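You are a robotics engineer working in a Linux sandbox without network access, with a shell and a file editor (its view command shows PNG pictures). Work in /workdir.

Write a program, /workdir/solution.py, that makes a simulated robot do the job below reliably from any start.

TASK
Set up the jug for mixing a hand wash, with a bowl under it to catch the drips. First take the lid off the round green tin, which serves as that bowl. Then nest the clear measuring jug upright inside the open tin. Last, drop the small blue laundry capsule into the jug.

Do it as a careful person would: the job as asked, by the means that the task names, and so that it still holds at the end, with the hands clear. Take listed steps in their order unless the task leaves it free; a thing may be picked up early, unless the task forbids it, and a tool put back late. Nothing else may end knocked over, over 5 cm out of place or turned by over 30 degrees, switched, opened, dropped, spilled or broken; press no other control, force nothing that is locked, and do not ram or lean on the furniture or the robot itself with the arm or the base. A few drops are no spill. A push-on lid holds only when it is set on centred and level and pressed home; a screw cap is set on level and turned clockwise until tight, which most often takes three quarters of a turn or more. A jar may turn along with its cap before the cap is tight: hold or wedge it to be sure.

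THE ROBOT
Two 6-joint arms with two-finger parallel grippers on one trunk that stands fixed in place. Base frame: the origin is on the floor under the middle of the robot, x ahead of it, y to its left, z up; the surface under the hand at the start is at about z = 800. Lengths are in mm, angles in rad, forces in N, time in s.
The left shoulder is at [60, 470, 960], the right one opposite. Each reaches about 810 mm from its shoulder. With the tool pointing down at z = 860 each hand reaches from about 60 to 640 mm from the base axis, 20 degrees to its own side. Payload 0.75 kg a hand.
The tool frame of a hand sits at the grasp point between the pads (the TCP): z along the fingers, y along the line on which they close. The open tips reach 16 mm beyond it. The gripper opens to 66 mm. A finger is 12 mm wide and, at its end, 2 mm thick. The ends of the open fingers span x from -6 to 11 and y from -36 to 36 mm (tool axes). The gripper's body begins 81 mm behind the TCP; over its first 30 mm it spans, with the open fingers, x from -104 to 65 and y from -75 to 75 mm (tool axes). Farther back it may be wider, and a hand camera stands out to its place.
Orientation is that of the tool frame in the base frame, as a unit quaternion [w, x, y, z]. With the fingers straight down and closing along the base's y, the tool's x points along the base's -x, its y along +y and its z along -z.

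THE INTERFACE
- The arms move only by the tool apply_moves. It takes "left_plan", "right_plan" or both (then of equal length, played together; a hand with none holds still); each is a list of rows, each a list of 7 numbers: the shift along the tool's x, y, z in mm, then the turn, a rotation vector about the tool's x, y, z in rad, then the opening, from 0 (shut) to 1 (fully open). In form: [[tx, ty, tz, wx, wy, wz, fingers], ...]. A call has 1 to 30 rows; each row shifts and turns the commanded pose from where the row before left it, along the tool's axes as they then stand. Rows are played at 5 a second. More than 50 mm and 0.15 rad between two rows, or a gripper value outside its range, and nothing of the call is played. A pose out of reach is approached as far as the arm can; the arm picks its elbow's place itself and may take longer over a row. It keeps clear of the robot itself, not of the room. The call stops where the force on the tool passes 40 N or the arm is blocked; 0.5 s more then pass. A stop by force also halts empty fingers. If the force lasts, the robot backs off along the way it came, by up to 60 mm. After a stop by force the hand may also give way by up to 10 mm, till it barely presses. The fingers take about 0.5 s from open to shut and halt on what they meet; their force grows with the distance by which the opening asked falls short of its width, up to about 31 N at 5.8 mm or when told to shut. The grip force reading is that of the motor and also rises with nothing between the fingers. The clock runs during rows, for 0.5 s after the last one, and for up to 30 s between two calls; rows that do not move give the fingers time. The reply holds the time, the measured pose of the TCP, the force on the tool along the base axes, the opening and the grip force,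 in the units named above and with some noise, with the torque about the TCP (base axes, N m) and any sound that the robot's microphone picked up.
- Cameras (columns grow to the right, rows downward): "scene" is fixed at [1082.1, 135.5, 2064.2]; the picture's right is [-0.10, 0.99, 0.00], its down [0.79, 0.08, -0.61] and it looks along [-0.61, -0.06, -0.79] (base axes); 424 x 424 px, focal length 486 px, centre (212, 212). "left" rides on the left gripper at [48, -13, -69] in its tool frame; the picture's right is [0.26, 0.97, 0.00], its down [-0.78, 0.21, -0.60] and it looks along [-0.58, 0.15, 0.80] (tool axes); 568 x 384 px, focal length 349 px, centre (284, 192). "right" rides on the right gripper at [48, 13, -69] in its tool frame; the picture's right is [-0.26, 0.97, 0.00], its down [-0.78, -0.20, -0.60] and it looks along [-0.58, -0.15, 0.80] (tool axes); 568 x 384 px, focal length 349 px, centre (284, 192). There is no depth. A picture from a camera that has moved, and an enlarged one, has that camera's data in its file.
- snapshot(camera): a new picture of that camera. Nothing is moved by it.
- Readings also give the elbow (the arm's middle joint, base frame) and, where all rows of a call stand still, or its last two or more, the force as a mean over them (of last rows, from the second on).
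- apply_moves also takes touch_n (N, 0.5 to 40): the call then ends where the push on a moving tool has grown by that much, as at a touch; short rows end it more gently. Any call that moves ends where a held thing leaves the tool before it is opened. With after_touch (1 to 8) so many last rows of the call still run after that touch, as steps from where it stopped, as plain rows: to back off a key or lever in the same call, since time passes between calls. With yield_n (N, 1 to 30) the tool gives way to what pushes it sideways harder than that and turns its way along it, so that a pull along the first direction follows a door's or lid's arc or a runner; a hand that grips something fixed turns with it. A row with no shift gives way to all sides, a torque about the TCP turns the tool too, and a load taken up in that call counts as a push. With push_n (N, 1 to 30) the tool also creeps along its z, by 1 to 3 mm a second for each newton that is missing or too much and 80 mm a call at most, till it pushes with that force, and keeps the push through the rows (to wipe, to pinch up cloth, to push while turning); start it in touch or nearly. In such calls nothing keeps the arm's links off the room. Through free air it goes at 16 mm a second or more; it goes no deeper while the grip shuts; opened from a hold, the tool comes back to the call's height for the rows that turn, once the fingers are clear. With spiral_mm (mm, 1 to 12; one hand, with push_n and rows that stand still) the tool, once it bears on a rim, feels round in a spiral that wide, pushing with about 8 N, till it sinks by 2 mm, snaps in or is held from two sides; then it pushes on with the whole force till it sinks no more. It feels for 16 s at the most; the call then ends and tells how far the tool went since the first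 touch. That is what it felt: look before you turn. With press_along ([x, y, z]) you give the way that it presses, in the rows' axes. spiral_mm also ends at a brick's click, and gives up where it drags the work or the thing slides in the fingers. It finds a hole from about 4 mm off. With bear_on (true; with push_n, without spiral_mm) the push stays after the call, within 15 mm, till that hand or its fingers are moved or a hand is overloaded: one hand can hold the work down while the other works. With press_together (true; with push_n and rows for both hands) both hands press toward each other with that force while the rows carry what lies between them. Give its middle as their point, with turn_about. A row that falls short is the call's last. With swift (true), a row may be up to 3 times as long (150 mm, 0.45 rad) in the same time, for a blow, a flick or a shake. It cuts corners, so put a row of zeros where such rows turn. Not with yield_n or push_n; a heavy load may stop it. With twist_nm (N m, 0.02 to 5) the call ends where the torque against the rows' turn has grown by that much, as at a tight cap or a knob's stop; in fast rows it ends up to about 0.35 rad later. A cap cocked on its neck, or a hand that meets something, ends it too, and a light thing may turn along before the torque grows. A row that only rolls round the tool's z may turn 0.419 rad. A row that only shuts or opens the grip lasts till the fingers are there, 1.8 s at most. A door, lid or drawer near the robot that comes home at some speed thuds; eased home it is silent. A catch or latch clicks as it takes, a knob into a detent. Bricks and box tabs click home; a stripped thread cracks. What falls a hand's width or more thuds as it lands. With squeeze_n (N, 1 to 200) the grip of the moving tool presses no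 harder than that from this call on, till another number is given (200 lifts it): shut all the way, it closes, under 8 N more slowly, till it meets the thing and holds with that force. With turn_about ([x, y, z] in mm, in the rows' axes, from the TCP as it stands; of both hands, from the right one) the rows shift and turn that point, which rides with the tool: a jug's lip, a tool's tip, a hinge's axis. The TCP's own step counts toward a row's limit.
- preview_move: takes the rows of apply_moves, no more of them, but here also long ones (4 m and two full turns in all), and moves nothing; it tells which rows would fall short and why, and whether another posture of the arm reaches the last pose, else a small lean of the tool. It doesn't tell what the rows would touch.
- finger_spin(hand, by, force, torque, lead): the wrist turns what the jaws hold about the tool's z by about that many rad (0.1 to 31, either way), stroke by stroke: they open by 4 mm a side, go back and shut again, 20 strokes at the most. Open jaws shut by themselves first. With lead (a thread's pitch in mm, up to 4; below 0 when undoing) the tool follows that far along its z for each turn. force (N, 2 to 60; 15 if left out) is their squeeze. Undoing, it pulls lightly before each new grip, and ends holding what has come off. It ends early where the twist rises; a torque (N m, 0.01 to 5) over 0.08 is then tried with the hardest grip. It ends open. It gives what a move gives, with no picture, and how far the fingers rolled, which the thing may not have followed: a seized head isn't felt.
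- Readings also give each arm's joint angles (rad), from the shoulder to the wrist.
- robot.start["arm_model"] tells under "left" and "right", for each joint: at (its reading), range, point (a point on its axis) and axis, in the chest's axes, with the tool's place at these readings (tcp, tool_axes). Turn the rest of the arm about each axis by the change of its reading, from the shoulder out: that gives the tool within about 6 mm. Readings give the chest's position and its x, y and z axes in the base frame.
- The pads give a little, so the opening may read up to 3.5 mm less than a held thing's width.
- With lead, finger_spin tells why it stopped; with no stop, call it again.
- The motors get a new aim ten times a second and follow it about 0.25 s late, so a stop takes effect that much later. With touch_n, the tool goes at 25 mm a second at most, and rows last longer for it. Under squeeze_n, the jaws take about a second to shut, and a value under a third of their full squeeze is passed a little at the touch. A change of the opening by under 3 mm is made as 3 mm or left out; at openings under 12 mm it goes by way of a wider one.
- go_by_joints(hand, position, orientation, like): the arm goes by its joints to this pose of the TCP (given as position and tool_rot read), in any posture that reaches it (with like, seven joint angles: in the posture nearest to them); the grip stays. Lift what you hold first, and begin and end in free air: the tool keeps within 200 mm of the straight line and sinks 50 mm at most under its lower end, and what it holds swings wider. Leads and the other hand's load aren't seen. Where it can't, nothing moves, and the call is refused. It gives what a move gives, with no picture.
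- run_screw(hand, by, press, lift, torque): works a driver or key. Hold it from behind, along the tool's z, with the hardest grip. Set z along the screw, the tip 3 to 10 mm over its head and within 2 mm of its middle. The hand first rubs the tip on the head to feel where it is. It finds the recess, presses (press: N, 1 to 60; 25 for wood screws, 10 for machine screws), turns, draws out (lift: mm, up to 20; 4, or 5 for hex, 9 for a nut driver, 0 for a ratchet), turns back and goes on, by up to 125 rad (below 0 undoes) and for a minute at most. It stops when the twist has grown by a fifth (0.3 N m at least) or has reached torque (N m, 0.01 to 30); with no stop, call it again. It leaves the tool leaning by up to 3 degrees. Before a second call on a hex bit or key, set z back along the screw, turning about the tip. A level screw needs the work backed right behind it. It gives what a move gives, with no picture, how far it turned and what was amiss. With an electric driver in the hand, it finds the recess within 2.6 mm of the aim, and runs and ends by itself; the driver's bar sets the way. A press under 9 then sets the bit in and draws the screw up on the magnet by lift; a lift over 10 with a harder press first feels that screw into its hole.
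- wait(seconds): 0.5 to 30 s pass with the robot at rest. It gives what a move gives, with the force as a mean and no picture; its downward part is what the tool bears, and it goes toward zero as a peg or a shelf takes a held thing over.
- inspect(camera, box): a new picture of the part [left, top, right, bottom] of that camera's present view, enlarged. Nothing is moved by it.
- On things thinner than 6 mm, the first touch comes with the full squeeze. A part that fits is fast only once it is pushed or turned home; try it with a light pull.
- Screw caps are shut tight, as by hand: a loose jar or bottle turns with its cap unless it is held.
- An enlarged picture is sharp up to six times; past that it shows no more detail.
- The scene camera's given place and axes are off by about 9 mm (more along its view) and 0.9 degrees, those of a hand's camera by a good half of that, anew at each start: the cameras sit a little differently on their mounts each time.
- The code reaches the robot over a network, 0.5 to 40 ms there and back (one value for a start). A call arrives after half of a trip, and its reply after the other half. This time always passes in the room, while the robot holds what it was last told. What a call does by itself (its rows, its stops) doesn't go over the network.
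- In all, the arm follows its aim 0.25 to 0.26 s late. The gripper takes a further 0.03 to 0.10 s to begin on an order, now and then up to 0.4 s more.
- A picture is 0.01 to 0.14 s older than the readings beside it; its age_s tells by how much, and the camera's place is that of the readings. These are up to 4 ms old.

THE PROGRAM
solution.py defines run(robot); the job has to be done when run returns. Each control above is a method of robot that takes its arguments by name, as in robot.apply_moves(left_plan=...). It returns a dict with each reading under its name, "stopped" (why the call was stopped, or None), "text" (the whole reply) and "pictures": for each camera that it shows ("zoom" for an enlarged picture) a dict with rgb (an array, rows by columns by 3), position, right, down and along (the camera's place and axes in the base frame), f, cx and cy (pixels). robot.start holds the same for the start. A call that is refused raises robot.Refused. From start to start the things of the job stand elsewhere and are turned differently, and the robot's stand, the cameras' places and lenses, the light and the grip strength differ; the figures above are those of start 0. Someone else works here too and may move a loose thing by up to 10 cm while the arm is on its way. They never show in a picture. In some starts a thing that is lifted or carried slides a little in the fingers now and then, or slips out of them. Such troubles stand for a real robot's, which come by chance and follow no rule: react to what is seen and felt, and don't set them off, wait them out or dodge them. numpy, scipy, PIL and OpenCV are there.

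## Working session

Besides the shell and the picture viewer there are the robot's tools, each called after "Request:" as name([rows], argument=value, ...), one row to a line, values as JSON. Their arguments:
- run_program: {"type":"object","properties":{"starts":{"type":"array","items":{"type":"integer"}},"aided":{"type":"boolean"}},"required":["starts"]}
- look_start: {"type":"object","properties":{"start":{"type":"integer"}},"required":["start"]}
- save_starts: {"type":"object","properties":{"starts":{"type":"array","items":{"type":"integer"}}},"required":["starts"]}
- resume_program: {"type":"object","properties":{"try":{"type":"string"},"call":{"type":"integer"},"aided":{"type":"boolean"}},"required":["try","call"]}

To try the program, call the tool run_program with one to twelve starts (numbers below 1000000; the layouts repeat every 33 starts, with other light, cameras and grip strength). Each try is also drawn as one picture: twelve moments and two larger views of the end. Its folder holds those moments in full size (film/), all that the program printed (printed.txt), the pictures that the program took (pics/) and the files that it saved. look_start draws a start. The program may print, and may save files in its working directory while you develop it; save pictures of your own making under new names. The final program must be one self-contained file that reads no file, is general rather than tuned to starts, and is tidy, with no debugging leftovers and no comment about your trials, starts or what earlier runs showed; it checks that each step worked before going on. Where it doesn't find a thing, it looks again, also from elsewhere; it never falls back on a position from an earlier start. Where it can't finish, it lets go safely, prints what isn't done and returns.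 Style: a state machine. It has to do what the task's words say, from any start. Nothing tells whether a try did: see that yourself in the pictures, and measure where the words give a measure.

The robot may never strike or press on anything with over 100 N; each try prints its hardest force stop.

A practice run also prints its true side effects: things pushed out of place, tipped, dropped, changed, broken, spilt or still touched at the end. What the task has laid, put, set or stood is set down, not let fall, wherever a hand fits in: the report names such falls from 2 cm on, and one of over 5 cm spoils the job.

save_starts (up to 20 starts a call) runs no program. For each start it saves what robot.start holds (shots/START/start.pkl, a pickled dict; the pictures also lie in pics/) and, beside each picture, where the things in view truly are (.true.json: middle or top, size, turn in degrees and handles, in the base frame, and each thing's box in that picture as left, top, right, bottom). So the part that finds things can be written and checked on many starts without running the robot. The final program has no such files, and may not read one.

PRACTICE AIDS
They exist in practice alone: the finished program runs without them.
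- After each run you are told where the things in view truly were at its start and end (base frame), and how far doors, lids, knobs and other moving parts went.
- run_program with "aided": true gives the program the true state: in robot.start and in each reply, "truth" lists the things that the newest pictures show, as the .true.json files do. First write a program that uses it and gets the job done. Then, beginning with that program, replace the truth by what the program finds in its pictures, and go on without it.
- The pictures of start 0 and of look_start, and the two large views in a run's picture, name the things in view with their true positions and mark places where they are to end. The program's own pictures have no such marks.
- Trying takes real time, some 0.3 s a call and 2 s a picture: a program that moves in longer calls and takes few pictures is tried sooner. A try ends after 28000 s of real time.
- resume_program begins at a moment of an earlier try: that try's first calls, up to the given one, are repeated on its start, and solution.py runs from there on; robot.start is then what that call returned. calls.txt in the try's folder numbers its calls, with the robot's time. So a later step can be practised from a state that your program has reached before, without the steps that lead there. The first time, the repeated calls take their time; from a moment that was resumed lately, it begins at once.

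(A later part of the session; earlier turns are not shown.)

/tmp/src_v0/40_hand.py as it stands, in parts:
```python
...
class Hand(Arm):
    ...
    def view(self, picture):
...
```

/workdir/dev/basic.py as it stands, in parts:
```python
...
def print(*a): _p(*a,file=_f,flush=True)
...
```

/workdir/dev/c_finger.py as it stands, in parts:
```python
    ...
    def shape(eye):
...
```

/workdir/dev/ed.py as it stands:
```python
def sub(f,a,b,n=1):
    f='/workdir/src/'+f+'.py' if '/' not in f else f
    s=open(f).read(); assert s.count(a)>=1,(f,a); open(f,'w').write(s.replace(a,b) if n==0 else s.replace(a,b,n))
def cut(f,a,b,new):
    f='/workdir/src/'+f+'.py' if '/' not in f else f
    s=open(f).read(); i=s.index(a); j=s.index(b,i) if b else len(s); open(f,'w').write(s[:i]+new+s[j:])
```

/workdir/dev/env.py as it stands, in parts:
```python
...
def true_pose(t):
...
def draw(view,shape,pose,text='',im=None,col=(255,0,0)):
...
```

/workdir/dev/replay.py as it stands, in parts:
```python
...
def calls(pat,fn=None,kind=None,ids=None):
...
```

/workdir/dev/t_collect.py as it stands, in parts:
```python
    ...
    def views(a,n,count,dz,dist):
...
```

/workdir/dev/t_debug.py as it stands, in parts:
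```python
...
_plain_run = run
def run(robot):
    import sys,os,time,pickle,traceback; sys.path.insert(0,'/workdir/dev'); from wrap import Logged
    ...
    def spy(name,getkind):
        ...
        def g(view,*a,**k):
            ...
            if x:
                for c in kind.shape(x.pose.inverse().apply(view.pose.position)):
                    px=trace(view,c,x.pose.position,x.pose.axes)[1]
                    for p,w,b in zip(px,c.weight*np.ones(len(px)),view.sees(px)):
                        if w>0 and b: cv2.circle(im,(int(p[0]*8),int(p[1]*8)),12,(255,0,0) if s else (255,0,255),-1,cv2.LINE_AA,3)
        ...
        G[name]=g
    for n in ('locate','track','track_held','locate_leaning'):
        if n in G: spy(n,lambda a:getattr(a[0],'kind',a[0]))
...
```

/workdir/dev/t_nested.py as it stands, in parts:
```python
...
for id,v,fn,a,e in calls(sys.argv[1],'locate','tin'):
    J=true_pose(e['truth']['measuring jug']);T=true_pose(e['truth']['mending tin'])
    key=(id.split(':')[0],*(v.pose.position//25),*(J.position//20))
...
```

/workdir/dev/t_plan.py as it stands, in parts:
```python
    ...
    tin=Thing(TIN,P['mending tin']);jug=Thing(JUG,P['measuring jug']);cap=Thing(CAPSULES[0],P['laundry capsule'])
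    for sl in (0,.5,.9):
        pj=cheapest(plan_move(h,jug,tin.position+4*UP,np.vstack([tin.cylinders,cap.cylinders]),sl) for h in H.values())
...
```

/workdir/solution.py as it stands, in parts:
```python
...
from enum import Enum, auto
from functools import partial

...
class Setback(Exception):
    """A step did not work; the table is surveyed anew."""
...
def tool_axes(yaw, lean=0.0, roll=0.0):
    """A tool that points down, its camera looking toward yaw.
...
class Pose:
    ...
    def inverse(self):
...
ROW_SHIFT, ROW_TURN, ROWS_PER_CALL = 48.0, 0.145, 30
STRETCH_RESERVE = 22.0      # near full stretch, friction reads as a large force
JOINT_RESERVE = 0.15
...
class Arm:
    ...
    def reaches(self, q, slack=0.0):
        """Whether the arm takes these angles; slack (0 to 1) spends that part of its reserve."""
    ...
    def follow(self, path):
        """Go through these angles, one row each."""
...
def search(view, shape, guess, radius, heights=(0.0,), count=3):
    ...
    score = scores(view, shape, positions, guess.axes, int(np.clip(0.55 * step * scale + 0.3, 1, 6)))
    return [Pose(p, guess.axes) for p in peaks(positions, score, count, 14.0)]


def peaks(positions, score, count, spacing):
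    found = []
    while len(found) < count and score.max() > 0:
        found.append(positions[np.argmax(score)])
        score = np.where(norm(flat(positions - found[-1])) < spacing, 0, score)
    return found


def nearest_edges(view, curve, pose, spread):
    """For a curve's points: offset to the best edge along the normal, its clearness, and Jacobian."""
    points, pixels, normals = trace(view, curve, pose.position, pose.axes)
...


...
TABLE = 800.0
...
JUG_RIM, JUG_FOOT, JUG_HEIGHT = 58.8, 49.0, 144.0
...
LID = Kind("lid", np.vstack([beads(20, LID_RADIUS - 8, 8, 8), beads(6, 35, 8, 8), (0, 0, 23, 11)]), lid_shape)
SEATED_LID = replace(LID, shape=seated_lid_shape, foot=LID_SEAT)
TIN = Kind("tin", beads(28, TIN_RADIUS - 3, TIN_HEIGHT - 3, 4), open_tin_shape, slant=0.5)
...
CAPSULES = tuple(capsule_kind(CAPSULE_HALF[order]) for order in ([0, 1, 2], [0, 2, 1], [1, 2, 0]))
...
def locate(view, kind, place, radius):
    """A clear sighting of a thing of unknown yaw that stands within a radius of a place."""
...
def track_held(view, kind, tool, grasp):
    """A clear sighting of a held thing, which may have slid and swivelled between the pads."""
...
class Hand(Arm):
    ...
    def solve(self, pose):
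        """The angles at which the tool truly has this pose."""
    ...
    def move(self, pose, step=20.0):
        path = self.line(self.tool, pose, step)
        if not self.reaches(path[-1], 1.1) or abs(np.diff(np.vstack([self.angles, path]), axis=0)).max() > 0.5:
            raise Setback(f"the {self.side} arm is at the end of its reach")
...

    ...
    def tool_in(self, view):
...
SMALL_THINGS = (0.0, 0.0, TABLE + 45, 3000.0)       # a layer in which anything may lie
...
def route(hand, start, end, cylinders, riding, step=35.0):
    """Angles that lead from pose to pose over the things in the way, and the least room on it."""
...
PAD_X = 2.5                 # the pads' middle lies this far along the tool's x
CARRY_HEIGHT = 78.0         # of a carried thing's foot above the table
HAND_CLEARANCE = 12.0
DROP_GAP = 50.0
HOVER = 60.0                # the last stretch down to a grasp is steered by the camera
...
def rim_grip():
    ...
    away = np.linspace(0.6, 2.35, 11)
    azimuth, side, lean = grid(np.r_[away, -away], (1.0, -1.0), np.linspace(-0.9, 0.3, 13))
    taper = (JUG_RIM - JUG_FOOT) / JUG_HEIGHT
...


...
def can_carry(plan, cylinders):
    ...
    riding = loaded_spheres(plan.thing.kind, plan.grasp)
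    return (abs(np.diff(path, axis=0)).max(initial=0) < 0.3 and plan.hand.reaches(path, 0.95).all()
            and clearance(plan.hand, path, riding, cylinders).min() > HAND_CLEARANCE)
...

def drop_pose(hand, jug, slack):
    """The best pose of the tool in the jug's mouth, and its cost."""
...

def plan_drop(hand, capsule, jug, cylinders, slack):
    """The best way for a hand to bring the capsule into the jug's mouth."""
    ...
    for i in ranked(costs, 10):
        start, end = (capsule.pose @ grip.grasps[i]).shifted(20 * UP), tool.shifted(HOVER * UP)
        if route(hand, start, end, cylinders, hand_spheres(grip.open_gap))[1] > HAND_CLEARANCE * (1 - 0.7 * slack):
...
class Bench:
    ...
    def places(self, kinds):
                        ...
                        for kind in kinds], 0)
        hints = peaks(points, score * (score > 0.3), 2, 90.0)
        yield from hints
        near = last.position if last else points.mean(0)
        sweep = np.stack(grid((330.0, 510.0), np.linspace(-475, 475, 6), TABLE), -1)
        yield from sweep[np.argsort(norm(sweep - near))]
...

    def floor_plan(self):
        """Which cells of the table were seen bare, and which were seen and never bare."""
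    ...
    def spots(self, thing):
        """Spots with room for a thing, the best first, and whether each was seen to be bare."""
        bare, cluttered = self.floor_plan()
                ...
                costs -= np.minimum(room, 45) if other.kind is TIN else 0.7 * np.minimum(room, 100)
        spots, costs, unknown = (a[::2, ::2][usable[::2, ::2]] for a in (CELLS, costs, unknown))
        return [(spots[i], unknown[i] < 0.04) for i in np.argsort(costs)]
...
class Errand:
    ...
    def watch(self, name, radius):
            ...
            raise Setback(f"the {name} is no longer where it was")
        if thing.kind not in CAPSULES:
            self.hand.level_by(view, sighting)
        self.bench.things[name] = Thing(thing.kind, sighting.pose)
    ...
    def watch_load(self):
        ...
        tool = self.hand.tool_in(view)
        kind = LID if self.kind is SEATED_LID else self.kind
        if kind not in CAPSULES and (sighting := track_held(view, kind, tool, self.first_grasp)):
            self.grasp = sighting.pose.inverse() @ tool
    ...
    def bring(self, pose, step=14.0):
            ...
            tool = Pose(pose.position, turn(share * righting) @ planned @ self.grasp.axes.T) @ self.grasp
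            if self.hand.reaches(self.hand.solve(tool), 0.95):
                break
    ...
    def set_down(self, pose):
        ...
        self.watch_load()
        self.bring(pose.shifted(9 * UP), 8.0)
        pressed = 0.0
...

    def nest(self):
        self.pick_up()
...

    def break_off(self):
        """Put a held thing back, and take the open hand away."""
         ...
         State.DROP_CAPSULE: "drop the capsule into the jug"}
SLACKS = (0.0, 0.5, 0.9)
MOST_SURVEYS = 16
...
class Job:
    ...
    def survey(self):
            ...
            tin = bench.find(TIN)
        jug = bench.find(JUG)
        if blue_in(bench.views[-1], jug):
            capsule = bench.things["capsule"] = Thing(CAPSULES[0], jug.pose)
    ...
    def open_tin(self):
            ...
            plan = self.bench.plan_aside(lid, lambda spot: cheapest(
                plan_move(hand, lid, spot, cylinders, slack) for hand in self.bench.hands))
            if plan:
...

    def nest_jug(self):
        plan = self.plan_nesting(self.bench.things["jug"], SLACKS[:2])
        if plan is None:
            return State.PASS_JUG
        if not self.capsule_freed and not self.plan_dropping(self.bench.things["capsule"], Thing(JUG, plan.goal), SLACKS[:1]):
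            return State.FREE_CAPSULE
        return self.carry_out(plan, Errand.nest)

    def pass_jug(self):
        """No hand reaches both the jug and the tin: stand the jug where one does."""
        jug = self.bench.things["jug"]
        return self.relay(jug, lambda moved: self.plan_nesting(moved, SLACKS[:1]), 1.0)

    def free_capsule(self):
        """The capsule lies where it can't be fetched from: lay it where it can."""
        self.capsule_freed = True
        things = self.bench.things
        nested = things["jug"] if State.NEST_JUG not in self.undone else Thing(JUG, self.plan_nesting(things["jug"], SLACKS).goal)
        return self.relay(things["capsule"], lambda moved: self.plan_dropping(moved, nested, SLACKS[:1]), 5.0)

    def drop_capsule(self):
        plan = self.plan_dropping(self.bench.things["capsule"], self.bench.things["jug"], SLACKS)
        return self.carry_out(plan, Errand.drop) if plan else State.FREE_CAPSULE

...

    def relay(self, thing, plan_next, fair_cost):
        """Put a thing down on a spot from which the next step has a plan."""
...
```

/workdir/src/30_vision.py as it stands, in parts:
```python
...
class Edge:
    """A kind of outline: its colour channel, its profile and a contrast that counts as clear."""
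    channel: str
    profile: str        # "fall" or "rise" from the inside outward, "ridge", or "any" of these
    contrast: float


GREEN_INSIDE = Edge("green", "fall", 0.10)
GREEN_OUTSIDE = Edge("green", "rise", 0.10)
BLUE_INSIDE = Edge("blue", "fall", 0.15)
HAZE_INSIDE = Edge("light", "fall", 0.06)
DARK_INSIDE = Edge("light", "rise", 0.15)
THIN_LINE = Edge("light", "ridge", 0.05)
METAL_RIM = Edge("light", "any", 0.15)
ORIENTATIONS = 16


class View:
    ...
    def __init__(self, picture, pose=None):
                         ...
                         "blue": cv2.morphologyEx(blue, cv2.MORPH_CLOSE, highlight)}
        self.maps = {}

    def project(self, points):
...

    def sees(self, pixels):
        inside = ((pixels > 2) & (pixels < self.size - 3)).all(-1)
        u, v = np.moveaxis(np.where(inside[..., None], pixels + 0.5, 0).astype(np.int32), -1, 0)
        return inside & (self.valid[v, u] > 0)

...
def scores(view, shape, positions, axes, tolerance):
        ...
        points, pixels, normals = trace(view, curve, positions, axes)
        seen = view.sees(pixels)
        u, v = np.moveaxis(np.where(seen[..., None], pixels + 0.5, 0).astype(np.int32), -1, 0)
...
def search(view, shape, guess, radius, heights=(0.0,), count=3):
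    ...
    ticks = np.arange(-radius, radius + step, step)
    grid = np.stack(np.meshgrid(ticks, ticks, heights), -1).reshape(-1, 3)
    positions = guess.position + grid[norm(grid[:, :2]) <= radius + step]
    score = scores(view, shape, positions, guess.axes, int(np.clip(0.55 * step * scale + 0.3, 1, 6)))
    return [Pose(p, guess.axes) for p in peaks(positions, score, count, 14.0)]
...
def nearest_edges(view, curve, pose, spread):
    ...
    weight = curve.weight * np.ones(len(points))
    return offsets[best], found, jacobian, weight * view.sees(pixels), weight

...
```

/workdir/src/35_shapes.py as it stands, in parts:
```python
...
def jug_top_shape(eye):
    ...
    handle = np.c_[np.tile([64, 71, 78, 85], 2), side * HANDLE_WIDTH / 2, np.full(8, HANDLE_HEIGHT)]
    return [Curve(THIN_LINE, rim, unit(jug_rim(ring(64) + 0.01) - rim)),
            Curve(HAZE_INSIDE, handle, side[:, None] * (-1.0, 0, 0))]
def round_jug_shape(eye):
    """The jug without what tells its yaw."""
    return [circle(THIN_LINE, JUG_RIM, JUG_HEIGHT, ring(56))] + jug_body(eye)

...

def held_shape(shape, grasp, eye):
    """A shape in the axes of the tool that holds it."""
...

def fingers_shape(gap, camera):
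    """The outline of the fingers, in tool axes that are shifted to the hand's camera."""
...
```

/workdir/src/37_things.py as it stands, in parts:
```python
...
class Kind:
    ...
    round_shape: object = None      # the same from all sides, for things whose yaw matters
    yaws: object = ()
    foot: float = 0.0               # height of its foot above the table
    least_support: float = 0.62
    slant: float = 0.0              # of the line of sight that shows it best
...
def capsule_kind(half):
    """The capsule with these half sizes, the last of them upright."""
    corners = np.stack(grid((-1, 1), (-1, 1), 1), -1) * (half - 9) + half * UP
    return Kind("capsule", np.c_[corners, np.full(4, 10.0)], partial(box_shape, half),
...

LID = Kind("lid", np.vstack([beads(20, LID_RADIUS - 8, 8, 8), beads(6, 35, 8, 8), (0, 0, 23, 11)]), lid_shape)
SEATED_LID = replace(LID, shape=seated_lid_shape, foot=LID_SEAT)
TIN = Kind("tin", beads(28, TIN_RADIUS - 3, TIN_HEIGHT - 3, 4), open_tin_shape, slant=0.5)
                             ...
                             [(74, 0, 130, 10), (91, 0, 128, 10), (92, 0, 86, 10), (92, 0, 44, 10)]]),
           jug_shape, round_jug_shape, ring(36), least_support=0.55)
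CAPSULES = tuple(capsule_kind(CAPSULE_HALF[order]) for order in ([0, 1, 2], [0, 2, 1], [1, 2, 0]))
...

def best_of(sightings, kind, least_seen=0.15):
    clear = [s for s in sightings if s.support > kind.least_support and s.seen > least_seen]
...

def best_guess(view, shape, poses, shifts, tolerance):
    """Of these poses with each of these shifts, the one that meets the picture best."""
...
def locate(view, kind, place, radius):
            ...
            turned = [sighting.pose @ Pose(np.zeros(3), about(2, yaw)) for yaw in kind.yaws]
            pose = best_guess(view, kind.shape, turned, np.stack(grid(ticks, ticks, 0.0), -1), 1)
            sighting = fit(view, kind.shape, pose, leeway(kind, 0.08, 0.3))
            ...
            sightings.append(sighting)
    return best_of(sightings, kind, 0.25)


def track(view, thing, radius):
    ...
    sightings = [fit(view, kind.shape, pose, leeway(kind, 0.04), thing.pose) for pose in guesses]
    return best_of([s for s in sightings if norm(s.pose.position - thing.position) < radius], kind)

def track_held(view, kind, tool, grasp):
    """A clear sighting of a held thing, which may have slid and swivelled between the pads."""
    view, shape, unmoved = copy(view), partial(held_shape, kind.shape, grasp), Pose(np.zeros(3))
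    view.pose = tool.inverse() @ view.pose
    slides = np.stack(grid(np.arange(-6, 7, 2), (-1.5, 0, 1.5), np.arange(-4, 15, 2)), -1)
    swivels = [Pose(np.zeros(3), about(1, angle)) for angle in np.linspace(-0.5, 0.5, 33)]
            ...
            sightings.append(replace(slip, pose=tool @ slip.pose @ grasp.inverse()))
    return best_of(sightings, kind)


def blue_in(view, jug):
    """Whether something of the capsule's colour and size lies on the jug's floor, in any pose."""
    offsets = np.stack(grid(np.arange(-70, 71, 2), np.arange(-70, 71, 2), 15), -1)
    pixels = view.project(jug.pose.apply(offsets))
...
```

View /workdir/v/a.png

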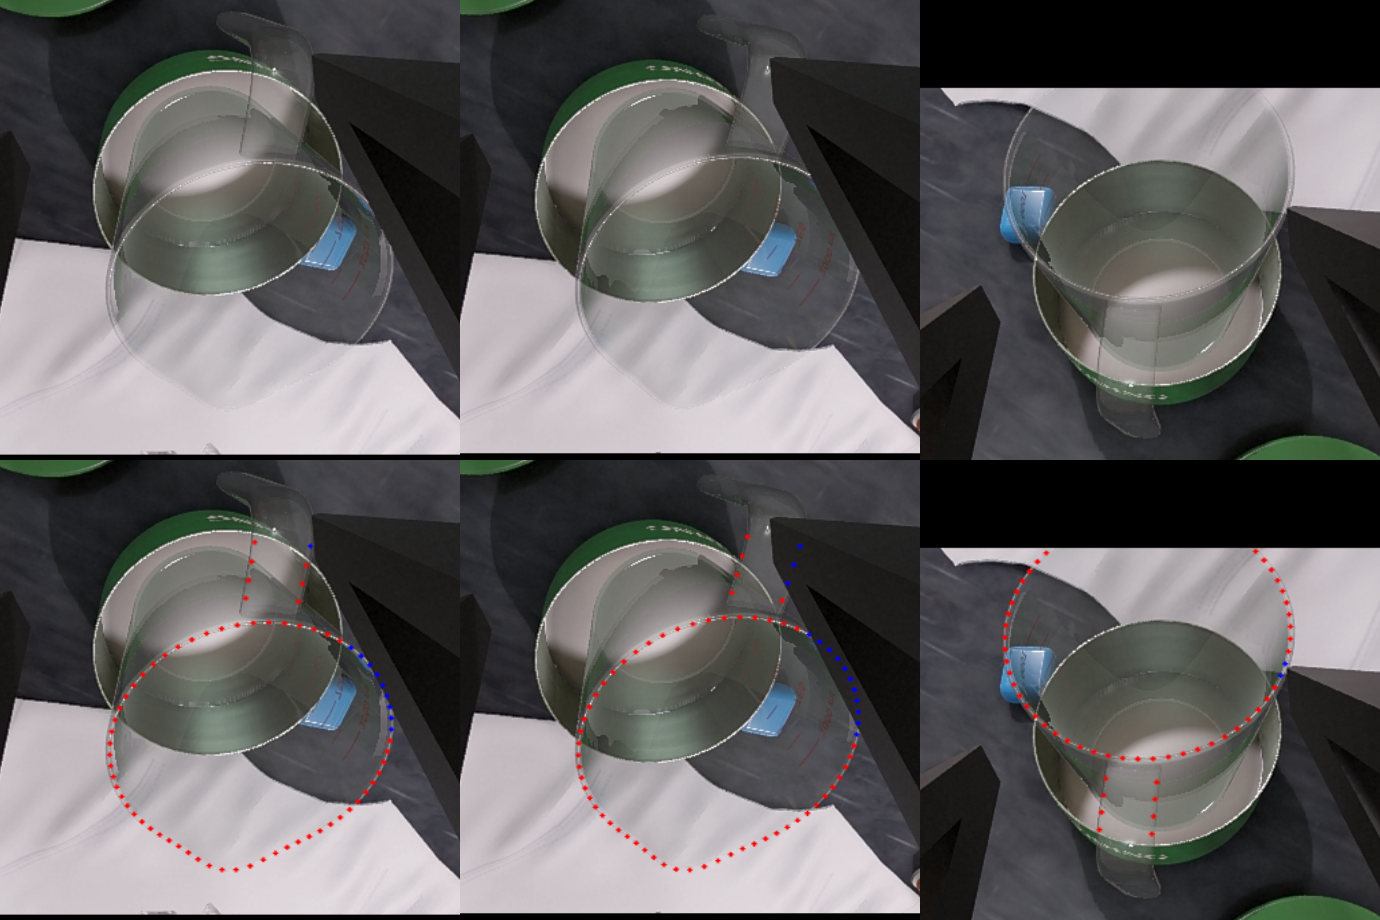

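```bash
cd /workdir/dev && cat > /tmp/e3.py <<'E'
from ed import *
f='30_vision'
sub(f,'''    contrast: float

''','''    contrast: float
    clear: bool = False     # of clear plastic, which does not show against white

''')
sub(f,'HAZE_INSIDE = Edge("light", "fall", 0.06)\n','')
sub(f,'METAL_RIM = Edge("light", "any", 0.15)\n','''METAL_RIM = Edge("light", "any", 0.15)
CLEAR_RIM = Edge("light", "ridge", 0.05, clear=True)
HAZE_INSIDE = Edge("light", "fall", 0.06, clear=True)
''')
sub(f,'and a contrast that counts as clear."""','and a contrast that counts as strong."""')
sub(f,'''        self.maps = {}
''','''        self.white = cv2.morphologyEx((r + g + b) / 3, cv2.MORPH_OPEN, highlight) > 145
        self.maps = {}
''')
sub(f,'def sees(self, pixels):','def sees(self, pixels, clear=False):')
sub(f,'return inside & (self.valid[v, u] > 0)','return inside & (self.valid[v, u] > 0) & ~(clear & self.white[v, u])')
sub(f,'seen = view.sees(pixels)','seen = view.sees(pixels, curve.edge.clear)')
sub(f,'weight * view.sees(pixels), weight','weight * view.sees(pixels, curve.edge.clear), weight')
sub(f,'''    grid = np.stack(np.meshgrid(ticks, ticks, heights), -1).reshape(-1, 3)
    positions = guess.position + grid[norm(grid[:, :2]) <= radius + step]
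''','''    shifts = lattice(ticks, ticks, heights)
    positions = guess.position + shifts[norm(flat(shifts)) <= radius + step]
''')
open('/workdir/src/00_head.py','a').write('''

def lattice(x, y, z):
    return np.stack(grid(x, y, z), -1)
''')
f='35_shapes'
sub(f,'Curve(THIN_LINE, rim','Curve(CLEAR_RIM, rim')
sub(f,'circle(THIN_LINE, JUG_RIM','circle(CLEAR_RIM, JUG_RIM')
cut(f,'def held_shape','def fingers_shape','''def reframed(shape, frame, eye):
    """A shape in other axes, whose pose is given in its own."""
    return [replace(curve, points=(curve.points - frame.position) @ frame.axes,
                    tangents=curve.tangents @ frame.axes) for curve in shape(frame.apply(eye))]


def nested_shape(jug_in_tin, eye):
    """The jug with the tin around it."""
    return jug_top_shape(eye) + reframed(open_tin_shape, jug_in_tin, eye)


''')
f='37_things'
sub(f,'''    yaws: object = ()
''','''    yaws: object = ()
    held_shape: object = None       # what shows of it in the fingers
''')
sub(f,'np.stack(grid((-1, 1), (-1, 1), 1), -1)','lattice((-1, 1), (-1, 1), 1)')
sub(f,'(0, 0, 23, 11)]), lid_shape)','(0, 0, 23, 11)]),\n           lid_shape, held_shape=lid_shape)')
sub(f,'ring(36), least_support=0.55)','ring(36), jug_foot_shape, least_support=0.55)')
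cut(f,'def best_of','def best_guess','''def best_of(sightings, least_support, least_seen):
    good = [s for s in sightings if s.support > least_support and s.seen > least_seen]
    return max(good, key=lambda sighting: sighting.merit, default=None)


''')
sub(f,'np.stack(grid(ticks, ticks, 0.0), -1)','lattice(ticks, ticks, 0.0)')
sub(f,'''    return best_of(sightings, kind, 0.25)
''','''    return best_of(sightings, kind.least_support, 0.25)


def locate_nested(view, jug, tin):
    """A clear sighting of the jug standing upright in a tin that has this pose."""
    ticks = np.arange(-22.0, 23.0, 2.0)
    shifts = lattice(ticks, ticks, (0.0, 3.0, 6.0))
    poses = [tin @ Pose(TIN_FLOOR * UP, about(2, jug.pose.yaw + yaw)) for yaw in np.linspace(-0.6, 0.6, 11)]
    guess = best_guess(view, jug_top_shape, poses, shifts[norm(shifts) < 23], 1)
    return best_of([fit(view, jug_top_shape, guess, [10.0, 10.0, 2.0, 0.02, 0.02, 0.3])], 0.48, 0.3)
''')
sub(f,'''    return best_of([s for s in sightings if norm(s.pose.position - thing.position) < radius], kind)''',
'''    return best_of([s for s in sightings if norm(s.pose.position - thing.position) < radius], 0.43, 0.12)''')
sub(f,'partial(held_shape, kind.shape, grasp)','partial(reframed, kind.held_shape, grasp)')
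sub(f,'np.stack(grid(np.arange(-6, 7, 2), (-1.5, 0, 1.5), np.arange(-4, 15, 2)), -1)','lattice(np.arange(-6, 7, 2), (-1.5, 0, 1.5), np.arange(-4, 15, 2))')
sub(f,'''    return best_of(sightings, kind)
''','''    return best_of(sightings, 0.55, 0.15)
''')
sub(f,'np.stack(grid(np.arange(-70, 71, 2), np.arange(-70, 71, 2), 15), -1)','lattice(np.arange(-70, 71, 2), np.arange(-70, 71, 2), 15)')
E
python3 - < /tmp/e3.py; python3 t_nested.py '01[23]*'
cat > t_drop.py <<'E'
from replay import *
import sys
ims=[];seen={}
b0=best_of
def best_of(ss,*a): return max(ss,key=lambda s:s.merit,default=None)
import env; env.best_of=best_of
for id,v,fn,a,e in calls(sys.argv[1],'track','jug'):
    J=true_pose(e['truth']['measuring jug']);T=true_pose(e['truth']['mending tin'])
    key=(id.split(':')[0],*(v.pose.position//15))
    if norm(J.position-T.position)>40 or key in seen: continue
    seen[key]=1
    K=replace(JUG,shape=partial(nested_shape,Pose(J.position-T.position+3*UP,J.axes)))
    r=[track(v,Thing(K,J.shifted(d)),32) for d in ((0,0,0),(12,-12,8),(-14,8,-8))]
    n=track(v,Thing(K,J.shifted((60,30,0))),32)
    print(id,*['%.2f/%.2f %s'%(s.support,s.seen,(s.pose.position-J.position).round()) if s else 'NO' for s in r],'| %.2f'%(n.support if n else 0))
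    if r[0]: ims.append(cv2.resize(draw(v,K.shape,r[0].pose,id[4:]),(426,288)))
ims=ims[::max(1,len(ims)//9)][:9]
cv2.imwrite('/workdir/v/a.png',np.vstack([np.hstack((ims[i:i+3]+[ims[0]*0]*3)[:3]) for i in range(0,len(ims),3)])[...,::-1])
E
python3 t_drop.py '01[23]*'
```

```text
012_start0:28 0.80 | 0.88/0.81 [0.2 1.3 3.4] dyaw 2 tilt 0.6 1.1
012_start0:58 0.78 | 0.92/0.97 [-0.   0.4  3.2] dyaw 2 tilt 0.7 0.6
012_start1:39 0.79 | 0.79/0.64 [1.6 2.8 2.8] dyaw -2 tilt 0.8 0.9
012_start1:50 0.78 | 0.83/0.39 [0.6 3.5 1.9] dyaw -56 tilt 1.0 0.9
013_start1:38 0.79 | 0.70/0.71 [0.1 1.6 2.5] dyaw -22 tilt 0.5 0.7
013_start1:58 0.81 | 0.78/0.40 [0.7 2.2 2.9] dyaw -22 tilt 1.2 1.2
013_start1:77 0.80 | 0.86/0.44 [-0.5  1.7  3.1] dyaw -23 tilt 0.5 0.5
013_start18:140 0.75 | 0.89/0.71 [0.2 2.  3.4] dyaw -1 tilt 0.4 0.4
013_start18:147 0.73 | 0.92/0.71 [0.6 1.  4. ] dyaw -1 tilt 0.4 0.1
013_start31:38 0.78 | 0.88/0.89 [-0.6  0.   2.6] dyaw 0 tilt 0.5 0.5
absent [29.3 30.3 31.9 33.2 33.6]
012_start0:35 0.80/0.23 [3. 3. 0.] 0.80/0.23 [3. 3. 0.] 0.80/0.23 [3. 3. 0.] | 0.26
012_start0:36 0.85/0.29 [3. 3. 1.] 0.85/0.29 [3. 3. 1.] 0.85/0.29 [3. 3. 1.] | 0.08
012_start0:37 0.81/0.18 [3. 3. 1.] 0.81/0.17 [3. 3. 1.] 0.81/0.17 [3. 3. 1.] | 0.42
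012_start1:47 0.58/0.11 [ 4. 11. -4.] 0.55/0.11 [ 4. 12. -4.] 0.53/0.11 [ 8.  7. -7.] | 0.16
012_start1:64 0.00/0.00 [0. 0. 0.] 0.37/0.12 [  7. -36.  15.] 0.00/0.00 [-14.   8.  -8.] | 0.75
013_start1:51 0.66/0.27 [10.  6. -9.] 0.67/0.27 [10.  6. -8.] 0.67/0.27 [ 9.  6. -9.] | 0.11
013_start1:52 0.60/0.24 [ 7.  3. -6.] 0.49/0.23 [ 8. 10. -2.] 0.48/0.22 [ 8. 10. -2.] | 0.19
013_start1:54 0.58/0.27 [ 5. 10. -3.] 0.58/0.27 [ 5. 10. -3.] 0.57/0.27 [ 5. 10. -4.] | 0.17
013_start1:55 0.66/0.32 [ 7.  5. -5.] 0.67/0.32 [ 7.  5. -5.] 0.66/0.32 [ 7.  5. -5.] | 0.07
013_start1:74 0.51/0.26 [7. 8. 8.] 0.48/0.24 [10.  6. 18.] 0.51/0.26 [7. 8. 8.] | 0.14
013_start1:93 0.62/0.27 [ 6.  6. -5.] 0.62/0.27 [ 7.  6. -5.] 0.62/0.27 [ 6.  6. -5.] | 0.17
013_start1:94 0.49/0.23 [ 5. 12. -6.] 0.49/0.23 [ 6. 12. -6.] 0.50/0.23 [ 5. 12. -5.] | 0.10
013_start1:95 0.61/0.23 [ 7.  4. -5.] 0.60/0.22 [ 8.  4. -5.] 0.60/0.22 [ 7.  4. -5.] | 0.16
013_start1:113 0.66/0.23 [ 7.  3. -2.] 0.65/0.23 [ 7.  3. -2.] 0.65/0.23 [ 7.  2. -3.] | 0.25
013_start1:115 0.52/0.27 [ 6.  7. -6.] 0.56/0.26 [ 6.  4. -7.] 0.56/0.24 [ 6.  9. -5.] | 0.17
013_start18:167 0.80/0.15 [ 1. -7.  1.] 0.81/0.15 [ 1. -7.  1.] 0.81/0.15 [ 1. -7.  1.] | 0.14
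013_start31:59 0.79/0.16 [-4.  3.  1.] 0.80/0.17 [-4.  3.  1.] 0.79/0.16 [-4.  3.  1.] | 0.00
013_start31:60 0.72/0.21 [-3.  3.  2.] 0.72/0.21 [-3.  3.  2.] 0.72/0.21 [-3.  4.  2.] | 0.67
013_start31:61 0.70/0.12 [-4.  3.  2.] 0.70/0.12 [-4.  3.  2.] 0.70/0.12 [-4.  3.  2.] | 0.40
013_start31:76 0.80/0.16 [-5.  4.  2.] 0.79/0.17 [-5.  4.  2.] 0.80/0.16 [-5.  4.  2.] | 0.35
013_start31:77 0.80/0.19 [-5.  3.  2.] 0.80/0.19 [-5.  3.  2.] 0.80/0.19 [-5.  3.  2.] | 0.33
013_start31:78 0.79/0.11 [-5.  4.  1.] 0.79/0.11 [-5.  4.  1.] 0.79/0.11 [-5.  4.  1.] | 0.23
013_start31:94 0.86/0.17 [-3.  1.  2.] 0.86/0.17 [-3.  1.  2.] 0.86/0.17 [-3.  1.  2.] | 0.08
013_start31:95 0.78/0.19 [-1.  1.  1.] 0.78/0.19 [-1.  1.  1.] 0.78/0.19 [-2.  1.  1.] | 0.30
013_start31:96 0.84/0.08 [-4.  2.  1.] 0.82/0.08 [-3.  2.  1.] 0.83/0.08 [-3.  2.  1.] | 0.39
013_start31:111 0.95/0.15 [-7.  3.  2.] 0.95/0.15 [-7.  3.  2.] 0.95/0.15 [-7.  3.  2.] | 0.21
013_start31:112 0.84/0.14 [-7.  2.  3.] 0.86/0.14 [-7.  2.  3.] 0.85/0.14 [-7.  2.  3.] | 0.03
```

View /workdir/v/a.png

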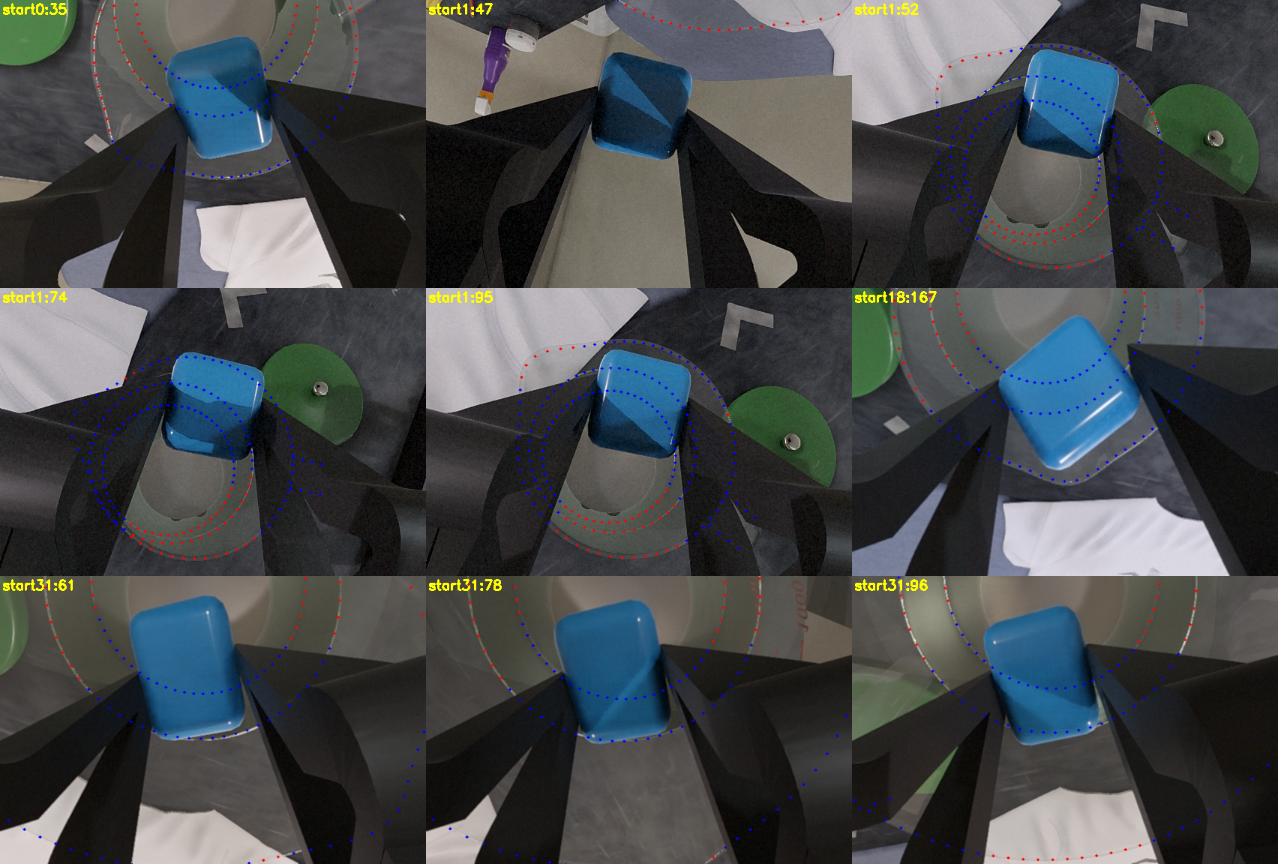

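```bash
cd /workdir/dev && cat > /tmp/e4.py <<'E'
from ed import *
sub('00_head','from functools import partial','from functools import cache, partial')
sub('10_arm','STRETCH_RESERVE = 22.0','STRETCH_RESERVE = 28.0')
sub('40_hand','self.reaches(path[-1], 1.1)','self.reaches(path[-1], 1.0)')
f='50_plans'
sub(f,'CARRY_HEIGHT = 78.0 ','CARRY_HEIGHT = 98.0 ')
sub(f,'np.linspace(-0.9, 0.3, 13))','np.linspace(-0.56, 0.16, 13))')
sub(f,'plan.hand.reaches(path, 0.95)','plan.hand.reaches(path, 0.6)')
cut(f,'def drop_pose','def plan_drop','''def backed_off(tool):
    """Where a hand with the capsule gets a view of the mouth that it aims at."""
    return tool @ Pose(-80.0 * UP)


def drop_pose(hand, jug, slack):
    """The best pose of the tool in the jug's mouth, and its cost."""
    yaw, lean, depth = grid(ring(24), np.linspace(-0.9, 0.0, 10), (12.0, 0.0, -10.0))
    tools = jug.pose @ pinch((JUG_HEIGHT - depth)[:, None] * UP, tool_axes(yaw, lean), 9.5)
    costs = (2 * (lean + 0.35) ** 2 + 0.06 * (12 - depth) + 0.05 * hand.solve(tools)[:, 5] ** 2
             + effort(hand, tools, 30.0, DROP_GAP, jug.cylinders, slack))
    return tools[np.argmin(costs)], costs.min()


''')
sub(f,'tool.shifted(HOVER * UP)','backed_off(tool)')
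f='60_bench'
sub(f,'np.stack(grid((330.0, 510.0), np.linspace(-475, 475, 6), TABLE), -1)','lattice((330.0, 510.0), np.linspace(-475, 475, 6), TABLE)')
sub(f,'''    def floor_plan(self):''','''    def find_nested(self):
        """The jug, if the newest view shows it standing in the tin."""
        view, tin = self.views[-1], self.things["tin"]
        outer = "jug" in self.things and track(view, tin, 32.0)
        inner = outer and locate_nested(view, self.things["jug"], outer.pose)
        if inner:
            relative = outer.pose.inverse() @ inner.pose
            self.things["jug"] = Thing(replace(JUG, shape=partial(nested_shape, relative)), tin.pose @ relative)
            return self.things["jug"]
        return None

    def floor_plan(self):''')
sub(f,'the best first, and whether each was seen to be bare."""','the best first: each with its cost and whether it was seen bare."""')
cut(f,'        spots, costs, unknown = (a[::2',None,'''        return [(tuple(CELLS[usable][i]), costs[usable][i] / 30, unknown[usable][i] < 0.04)
                for i in peaks(CELLS[usable], 1000 - costs[usable], 80, 35.0)]

    def plan_aside(self, thing, planner):
        """The best of a planner's plans to put a thing on a bare spot."""
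        planner, looked = cache(planner), []
        for _ in range(8):
            plan, least, is_bare = None, np.inf, True
            for spot, cost, bare in self.spots(thing):
                if cost < least and (option := planner(spot)) and cost + option.cost < least:
                    plan, least, is_bare = option, cost + option.cost, bare
            if is_bare or any(norm(plan.goal.position - place) < 30 for place in looked):
                return plan
            looked.append(plan.goal.position)
            self.look_at(plan.goal.position)
        return None
''')
sub(f,'''        hints = peaks(points, score * (score > 0.3), 2, 90.0)
        yield from hints
''','''        yield from points[peaks(points, score * (score > 0.3), 2, 90.0)]
''')
f='30_vision'
sub(f,'[Pose(p, guess.axes) for p in peaks(positions, score, count, 14.0)]','[Pose(positions[i], guess.axes) for i in peaks(positions, score, count, 14.0)]')
cut(f,'def peaks','def nearest_edges','''def peaks(positions, score, count, spacing):
    """The indices of the best scores above zero whose positions lie apart."""
    found = []
    while len(found) < count and score.max(initial=0) > 0:
        found.append(np.argmax(score))
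        score = np.where(norm(flat(positions - positions[found[-1]])) < spacing, 0, score)
    return found


''')
f='70_errand'
sub(f,'if thing.kind not in CAPSULES:\n            self.hand.level_by','if thing.kind not in CAPSULES and not self.holding:\n            self.hand.level_by')
sub(f,'''        kind = LID if self.kind is SEATED_LID else self.kind
        if kind not in CAPSULES and (sighting := track_held(view, kind, tool, self.first_grasp)):''','''        if self.kind.held_shape and (sighting := track_held(view, self.kind, tool, self.first_grasp)):''')
sub(f,'self.hand.solve(tool), 0.95)','self.hand.solve(tool), 0.3)')
sub(f,'pose.shifted(9 * UP)','pose.shifted(12 * UP)')
cut(f,'    def nest(self):','    def break_off','''    def centre_over_tin(self, height):
        """Bring the jug's foot over the tin's middle at this height; gives the pose that it is to have."""
        for attempt in range(6):
            view, tin = self.watch_load(), self.bench.things["tin"]
            sighting = track(view, tin, 32.0) or locate(view, TIN, tin.position, SEARCH_RADIUS)
            if sighting is None:
                raise Setback("the tin is not under the jug")
            self.bench.things["tin"] = Thing(TIN, sighting.pose)
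            goal = Pose(flat(sighting.pose.position) + (TABLE + TIN_FLOOR) * UP, self.plan.goal.axes)
            jug = self.hand.tool_in(view) @ self.grasp.inverse()
            if norm(flat(jug.position - goal.position)) < 5 + attempt:
                return goal
            self.bring(goal.shifted((height - TIN_FLOOR) * UP), 8.0)
        raise Setback("the jug does not settle over the tin")

    def nest(self):
        self.pick_up()
        self.carry()
        goal = self.centre_over_tin(CARRY_HEIGHT)
        for height in (72.0, 45.0):
            self.bring(goal.shifted((height - TIN_FLOOR) * UP), 8.0)
            goal = self.centre_over_tin(height)
        self.set_down(goal)

    def drop(self):
        self.pick_up()
        hand, tool = self.hand, self.plan.goal @ self.plan.grasp
        relative = self.bench.things["jug"].pose.inverse() @ tool
        cylinders = np.vstack([self.bench.cylinders(but="capsule"), SMALL_THINGS])
        riding = loaded_spheres(self.kind, self.grasp)
        hand.follow(route(hand, hand.tool, backed_off(tool), cylinders, riding, 25.0)[0])
        self.check_hold()
        jug, _ = self.watch("jug", 32.0)
        hand.move(Pose(jug.apply(relative.position), tool.axes), 10.0)
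        self.bench.things["capsule"] = Thing(self.kind, jug)
        self.let_go()

''')
f='80_job'
sub(f,'SLACKS = (0.0, 0.5, 0.9)','SLACKS = (0.0, 0.5)')
sub(f,'        jug = bench.find(JUG)\n','        jug = (lid.kind is LID and bench.find_nested()) or bench.find(JUG)\n')
cut(f,'    def nest_jug','    def drop_capsule','''    def nest_jug(self):
        plan = self.plan_nesting(self.bench.things["jug"], SLACKS[:1])
        if plan is None:
            return State.PASS_JUG
        slacks = SLACKS if self.capsule_freed else SLACKS[:1]
        if not self.plan_dropping(self.bench.things["capsule"], Thing(JUG, plan.goal), slacks):
            return State.FREE_CAPSULE
        return self.carry_out(plan, Errand.nest)

    def pass_jug(self):
        """No hand reaches both the jug and the tin: stand the jug where one does."""
        return self.relay(self.bench.things["jug"], lambda moved: self.plan_nesting(moved, SLACKS[:1]))

    def free_capsule(self):
        """The capsule lies where it can't be fetched from: lay it where it can."""
        jug = self.bench.things["jug"]
        if State.NEST_JUG in self.undone:
            jug = Thing(JUG, self.plan_nesting(jug, SLACKS).goal)
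        state = self.relay(self.bench.things["capsule"], lambda moved: self.plan_dropping(moved, jug, SLACKS[:1]))
        self.capsule_freed = True
        return state

''')
cut(f,'    def relay','def run(robot)','''    def relay(self, thing, plan_next):
        """Put a thing down on a spot from which the next step has a plan."""
        cylinders = self.bench.cylinders(but=thing.kind.name)

        def planner(slack, spot):
            plan = cheapest(plan_move(hand, thing, np.array(spot), cylinders, slack) for hand in self.bench.hands)
            following = plan and plan_next(Thing(thing.kind, plan.goal))
            return following and replace(plan, cost=plan.cost + 2 * following.cost)

        for slack in SLACKS:
            if plan := self.bench.plan_aside(thing, partial(planner, slack)):
                return self.carry_out(plan, Errand.put_aside)
        raise Setback(f"the {thing.kind.name} is out of reach")


''')
sub(f,'plan_move(hand, lid, spot,','plan_move(hand, lid, np.array(spot),')
f='/workdir/dev/t_debug.py'
sub(f,"for c in kind.shape(","for c in (kind.held_shape if name=='track_held' else jug_top_shape if name=='locate_nested' else kind.shape)(")
sub(f,"view.sees(px))","view.sees(px,c.edge.clear))")
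sub(f,"'locate_leaning'","'locate_nested'")
E
python3 - < /tmp/e4.py; sed -i 's/(0,.5,.9)/(0,.5)/' t_plan.py; python3 t_plan.py; cd ..; cat src/*.py dev/t_debug.py > solution.py
```

```text
0 [ 370 -344] [ 326 -134] [485 -98] 0 r c 0.0 l-0.20 az  91 q5 -1.3 | 0 r c 1.7 l 0.15 az   0 q5 -0.2 0.1s
1 [ 448 -130] [317 126] [458  -9] 0 r c 1.2 l-0.56 az  90 q5 -2.3 | 0 l c 5.7 l-0.45 az  79 q5 -2.5 0.0s
2 [ 370 -174] [293  15] [474  30] 0 r c 0.0 l-0.20 az -98 q5 -2.0 | 0 r c 3.8 l-0.60 az 146 q5 -2.4 0.1s
3 [ 370 -147] [326 128] [502 -40] 0 r c 1.4 l-0.56 az-109 q5 -2.3 | 0 l c 6.5 l-0.60 az -11 q5  2.6 0.0s
4 [320 -86] [299 169] [432 130] 0 l c 0.5 l-0.50 az  80 q5 -1.8 | 0 l c 2.6 l-0.15 az   0 q5  1.9 0.0s
5 [370  41] [326 424] [440 161] 0 l c 0.1 l-0.20 az -88 q5 -0.0 | 0 l c 1.9 l-0.30 az   0 q5 -1.2 0.0s
6 [ 320 -167] [271 104] [437  10] 0 r c 0.5 l-0.56 az  89 q5  2.0 | 0 r c 2.5 l 0.30 az -90 q5 -0.3 0.1s
7 [320  -9] [404 253] [437 -31] 0 l c 0.0 l-0.26 az -91 q5  2.4 | 0 r c 4.2 l-0.60 az-101 q5  1.4 0.1s
8 [ 370 -299] [ 338 -125] [ 499 -115] 0 r c 0.0 l-0.20 az -91 q5  0.7 | 0 r c 1.5 l-0.30 az   0 q5  2.0 0.1s
9 [370  13] [448 251] [492 -10] 0 l c 0.1 l-0.32 az  81 q5 -2.5 | 0.5 r c 6.9 l-0.60 az-146 q5  1.7 0.1s
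10 [ 320 -187] [371  69] [ 465 -173] 0 r c 0.5 l-0.56 az  90 q5 -2.5 | 0 r c 1.7 l-0.30 az 180 q5  1.1 0.0s
11 [370  35] [298 398] [379 162] 0 l c 0.0 l-0.20 az  91 q5 -1.3 | 0 l c 3.5 l-0.60 az -79 q5 -1.3 0.0s
12 [370 -83] [353 233] [514 161] 0 l c 1.0 l-0.50 az-109 q5 -1.6 | 0 l c 3.0 l-0.15 az 180 q5  2.1 0.0s
13 [ 370 -276] [312  -1] [ 525 -136] 0 r c 0.0 l-0.20 az -98 q5 -2.1 | 0 r c 1.5 l-0.30 az 180 q5 -2.3 0.1s
14 [ 370 -204] [324 139] [ 525 -140] 0.5 r c 1.7 l-0.56 az 100 q5 -2.4 | 0 r c 2.3 l 0.15 az   0 q5  0.6 0.1s
15 [ 320 -130] [300  46] [471 -59] 0 r c 0.2 l-0.38 az 119 q5  2.4 | 0 r c 2.5 l-0.45 az -11 q5  1.7 0.1s
16 [ 422 -130] [357 227] [530   8] 0.5       ---       | 0 l c 5.7 l-0.60 az -11 q5  2.7 0.1s
17 [ 370 -325] [329  -6] [ 538 -150] 0 r c 0.0 l-0.20 az  98 q5  1.9 | 0 r c 1.5 l-0.30 az 180 q5  2.2 0.1s
18 [ 420 -146] [461 118] [ 532 -123] 0.5       ---       | 0.5       ---       0.1s
19 [ 370 -265] [341  65] [519 -98] 0 r c 0.4 l-0.50 az  80 q5 -2.4 | 0 r c 1.8 l-0.45 az   0 q5  2.0 0.0s
20 [370 -76] [352 117] [508  12] 0 l c 0.7 l-0.56 az -89 q5 -2.2 | 0 l c 4.4 l-0.60 az 101 q5 -2.0 0.1s
21 [370 -28] [349 247] [488 139] 0 l c 0.3 l-0.44 az  89 q5  2.3 | 0 l c 2.3 l-0.15 az 180 q5 -2.4 0.0s
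22 [370 -47] [337 335] [523 217] 0 l c 0.4 l-0.50 az  70 q5 -1.7 | 0 l c 2.5 l-0.15 az   0 q5  1.7 0.0s
23 [370 -39] [331 267] [469 183] 0 l c 0.4 l-0.50 az -89 q5 -0.8 | 0 l c 2.3 l-0.15 az   0 q5 -1.8 0.0s
24 [ 420 -248] [384  35] [ 569 -213] 0 r c 0.5 l-0.50 az  79 q5  1.9 | 0 r c 3.1 l-0.45 az   0 q5  1.4 0.0s
25 [470 -97] [444 125] [571 135] 0.5       ---       | 0 l c 4.5 l-0.45 az   0 q5  2.3 0.0s
26 [420 -43] [352 177] [592 -40] 0 l c 0.6 l-0.56 az  90 q5 -1.8 | 0.5 r c 5.9 l-0.60 az  68 q5  2.5 0.1s
27 [ 401 -130] [363 117] [517 102] 0.5 r c 1.7 l-0.56 az-119 q5 -2.5 | 0 l c 4.4 l-0.30 az  90 q5  2.7 0.1s
28 [370 -84] [361 233] [495 103] 0 l c 1.0 l-0.50 az  80 q5 -1.3 | 0 l c 3.1 l-0.30 az  90 q5  2.5 0.0s
29 [ 370 -210] [322  68] [ 516 -226] 0 r c 0.4 l-0.50 az 100 q5 -2.1 | 0 r c 2.2 l-0.45 az -79 q5  1.2 0.0s
30 [440 -80] [474 161] [508  52] 0.5 l c 2.0 l-0.56 az -80 q5  2.1 | 0 l c 4.4 l-0.45 az -79 q5 -2.1 0.0s
31 [ 370 -105] [436  97] [501 -87] 0 l c 1.3 l-0.56 az  99 q5  2.2 | 0.5       ---       0.0s
32 [ 320 -303] [284 -45] [ 485 -107] 0 r c 0.0 l-0.32 az  91 q5  2.4 | 0 r c 1.6 l 0.15 az   0 q5  0.2 0.1s
```

Request:
run_program(starts=[18], aided=true)

```text
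start 18: the program ran to its end; ended at 577 s after 331 calls; force stops 2, the hardest at 40 N; side effects: none; picture: runs/014_start18/film.png
truly, at the start (base frame, mm): mending tin middle [420.0, -146.0, 830.0], turned -90.0 degrees; measuring jug middle [449.0, 112.0, 872.0], turned -153.0 degrees; laundry capsule middle [532.0, -123.0, 809.0], turned -118.0 degrees; lid middle [420.0, -146.0, 863.0], turned -90.0 degrees; thread spool middle [520.0, 254.0, 821.0], turned -90.0 degrees
truly, at the end (base frame, mm): mending tin middle [419.0, -148.0, 830.0], turned -89.0 degrees; measuring jug middle [398.0, -154.0, 876.0], turned -168.0 degrees; laundry capsule middle [428.0, -150.0, 817.0], turned -115.0 degrees; lint roller middle [360.0, -600.0, 826.0], turned -78.0 degrees; ruler middle [460.0, -600.0, 801.0], turned -94.0 degrees; lid middle [482.0, -331.0, 817.0], turned -96.0 degrees; pencil middle [520.0, -580.0, 804.0], turned -81.0 degrees; linen spray bottle trigger middle [620.0, -729.0, 980.0], turned to -0.0 degrees (shut 0.0, open 20.0)
truly, parts that move: dial turns from 0 (shut) to 355 (open) degrees: 0 at the start, 0 to 0 on the way, 0 at the end; linen spray bottle trigger turns from 0 (shut) to 20 (open) degrees: -0 at the start, -0 to -0 on the way, -0 at the end
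FREE_CAPSULE: the capsule is no longer where it was
FREE_CAPSULE: the right arm stopped: stopped in row 1 (right hand): the force on the tool passed its limit at 40 N (the readings are from after the stop); the commanded pose is now the measured one
FREE_CAPSULE: the right arm stopped: stopped in row 1 (right hand): the force on the tool passed its limit at 40 N (the readings are from after the stop); the commanded pose is now the measured one
```

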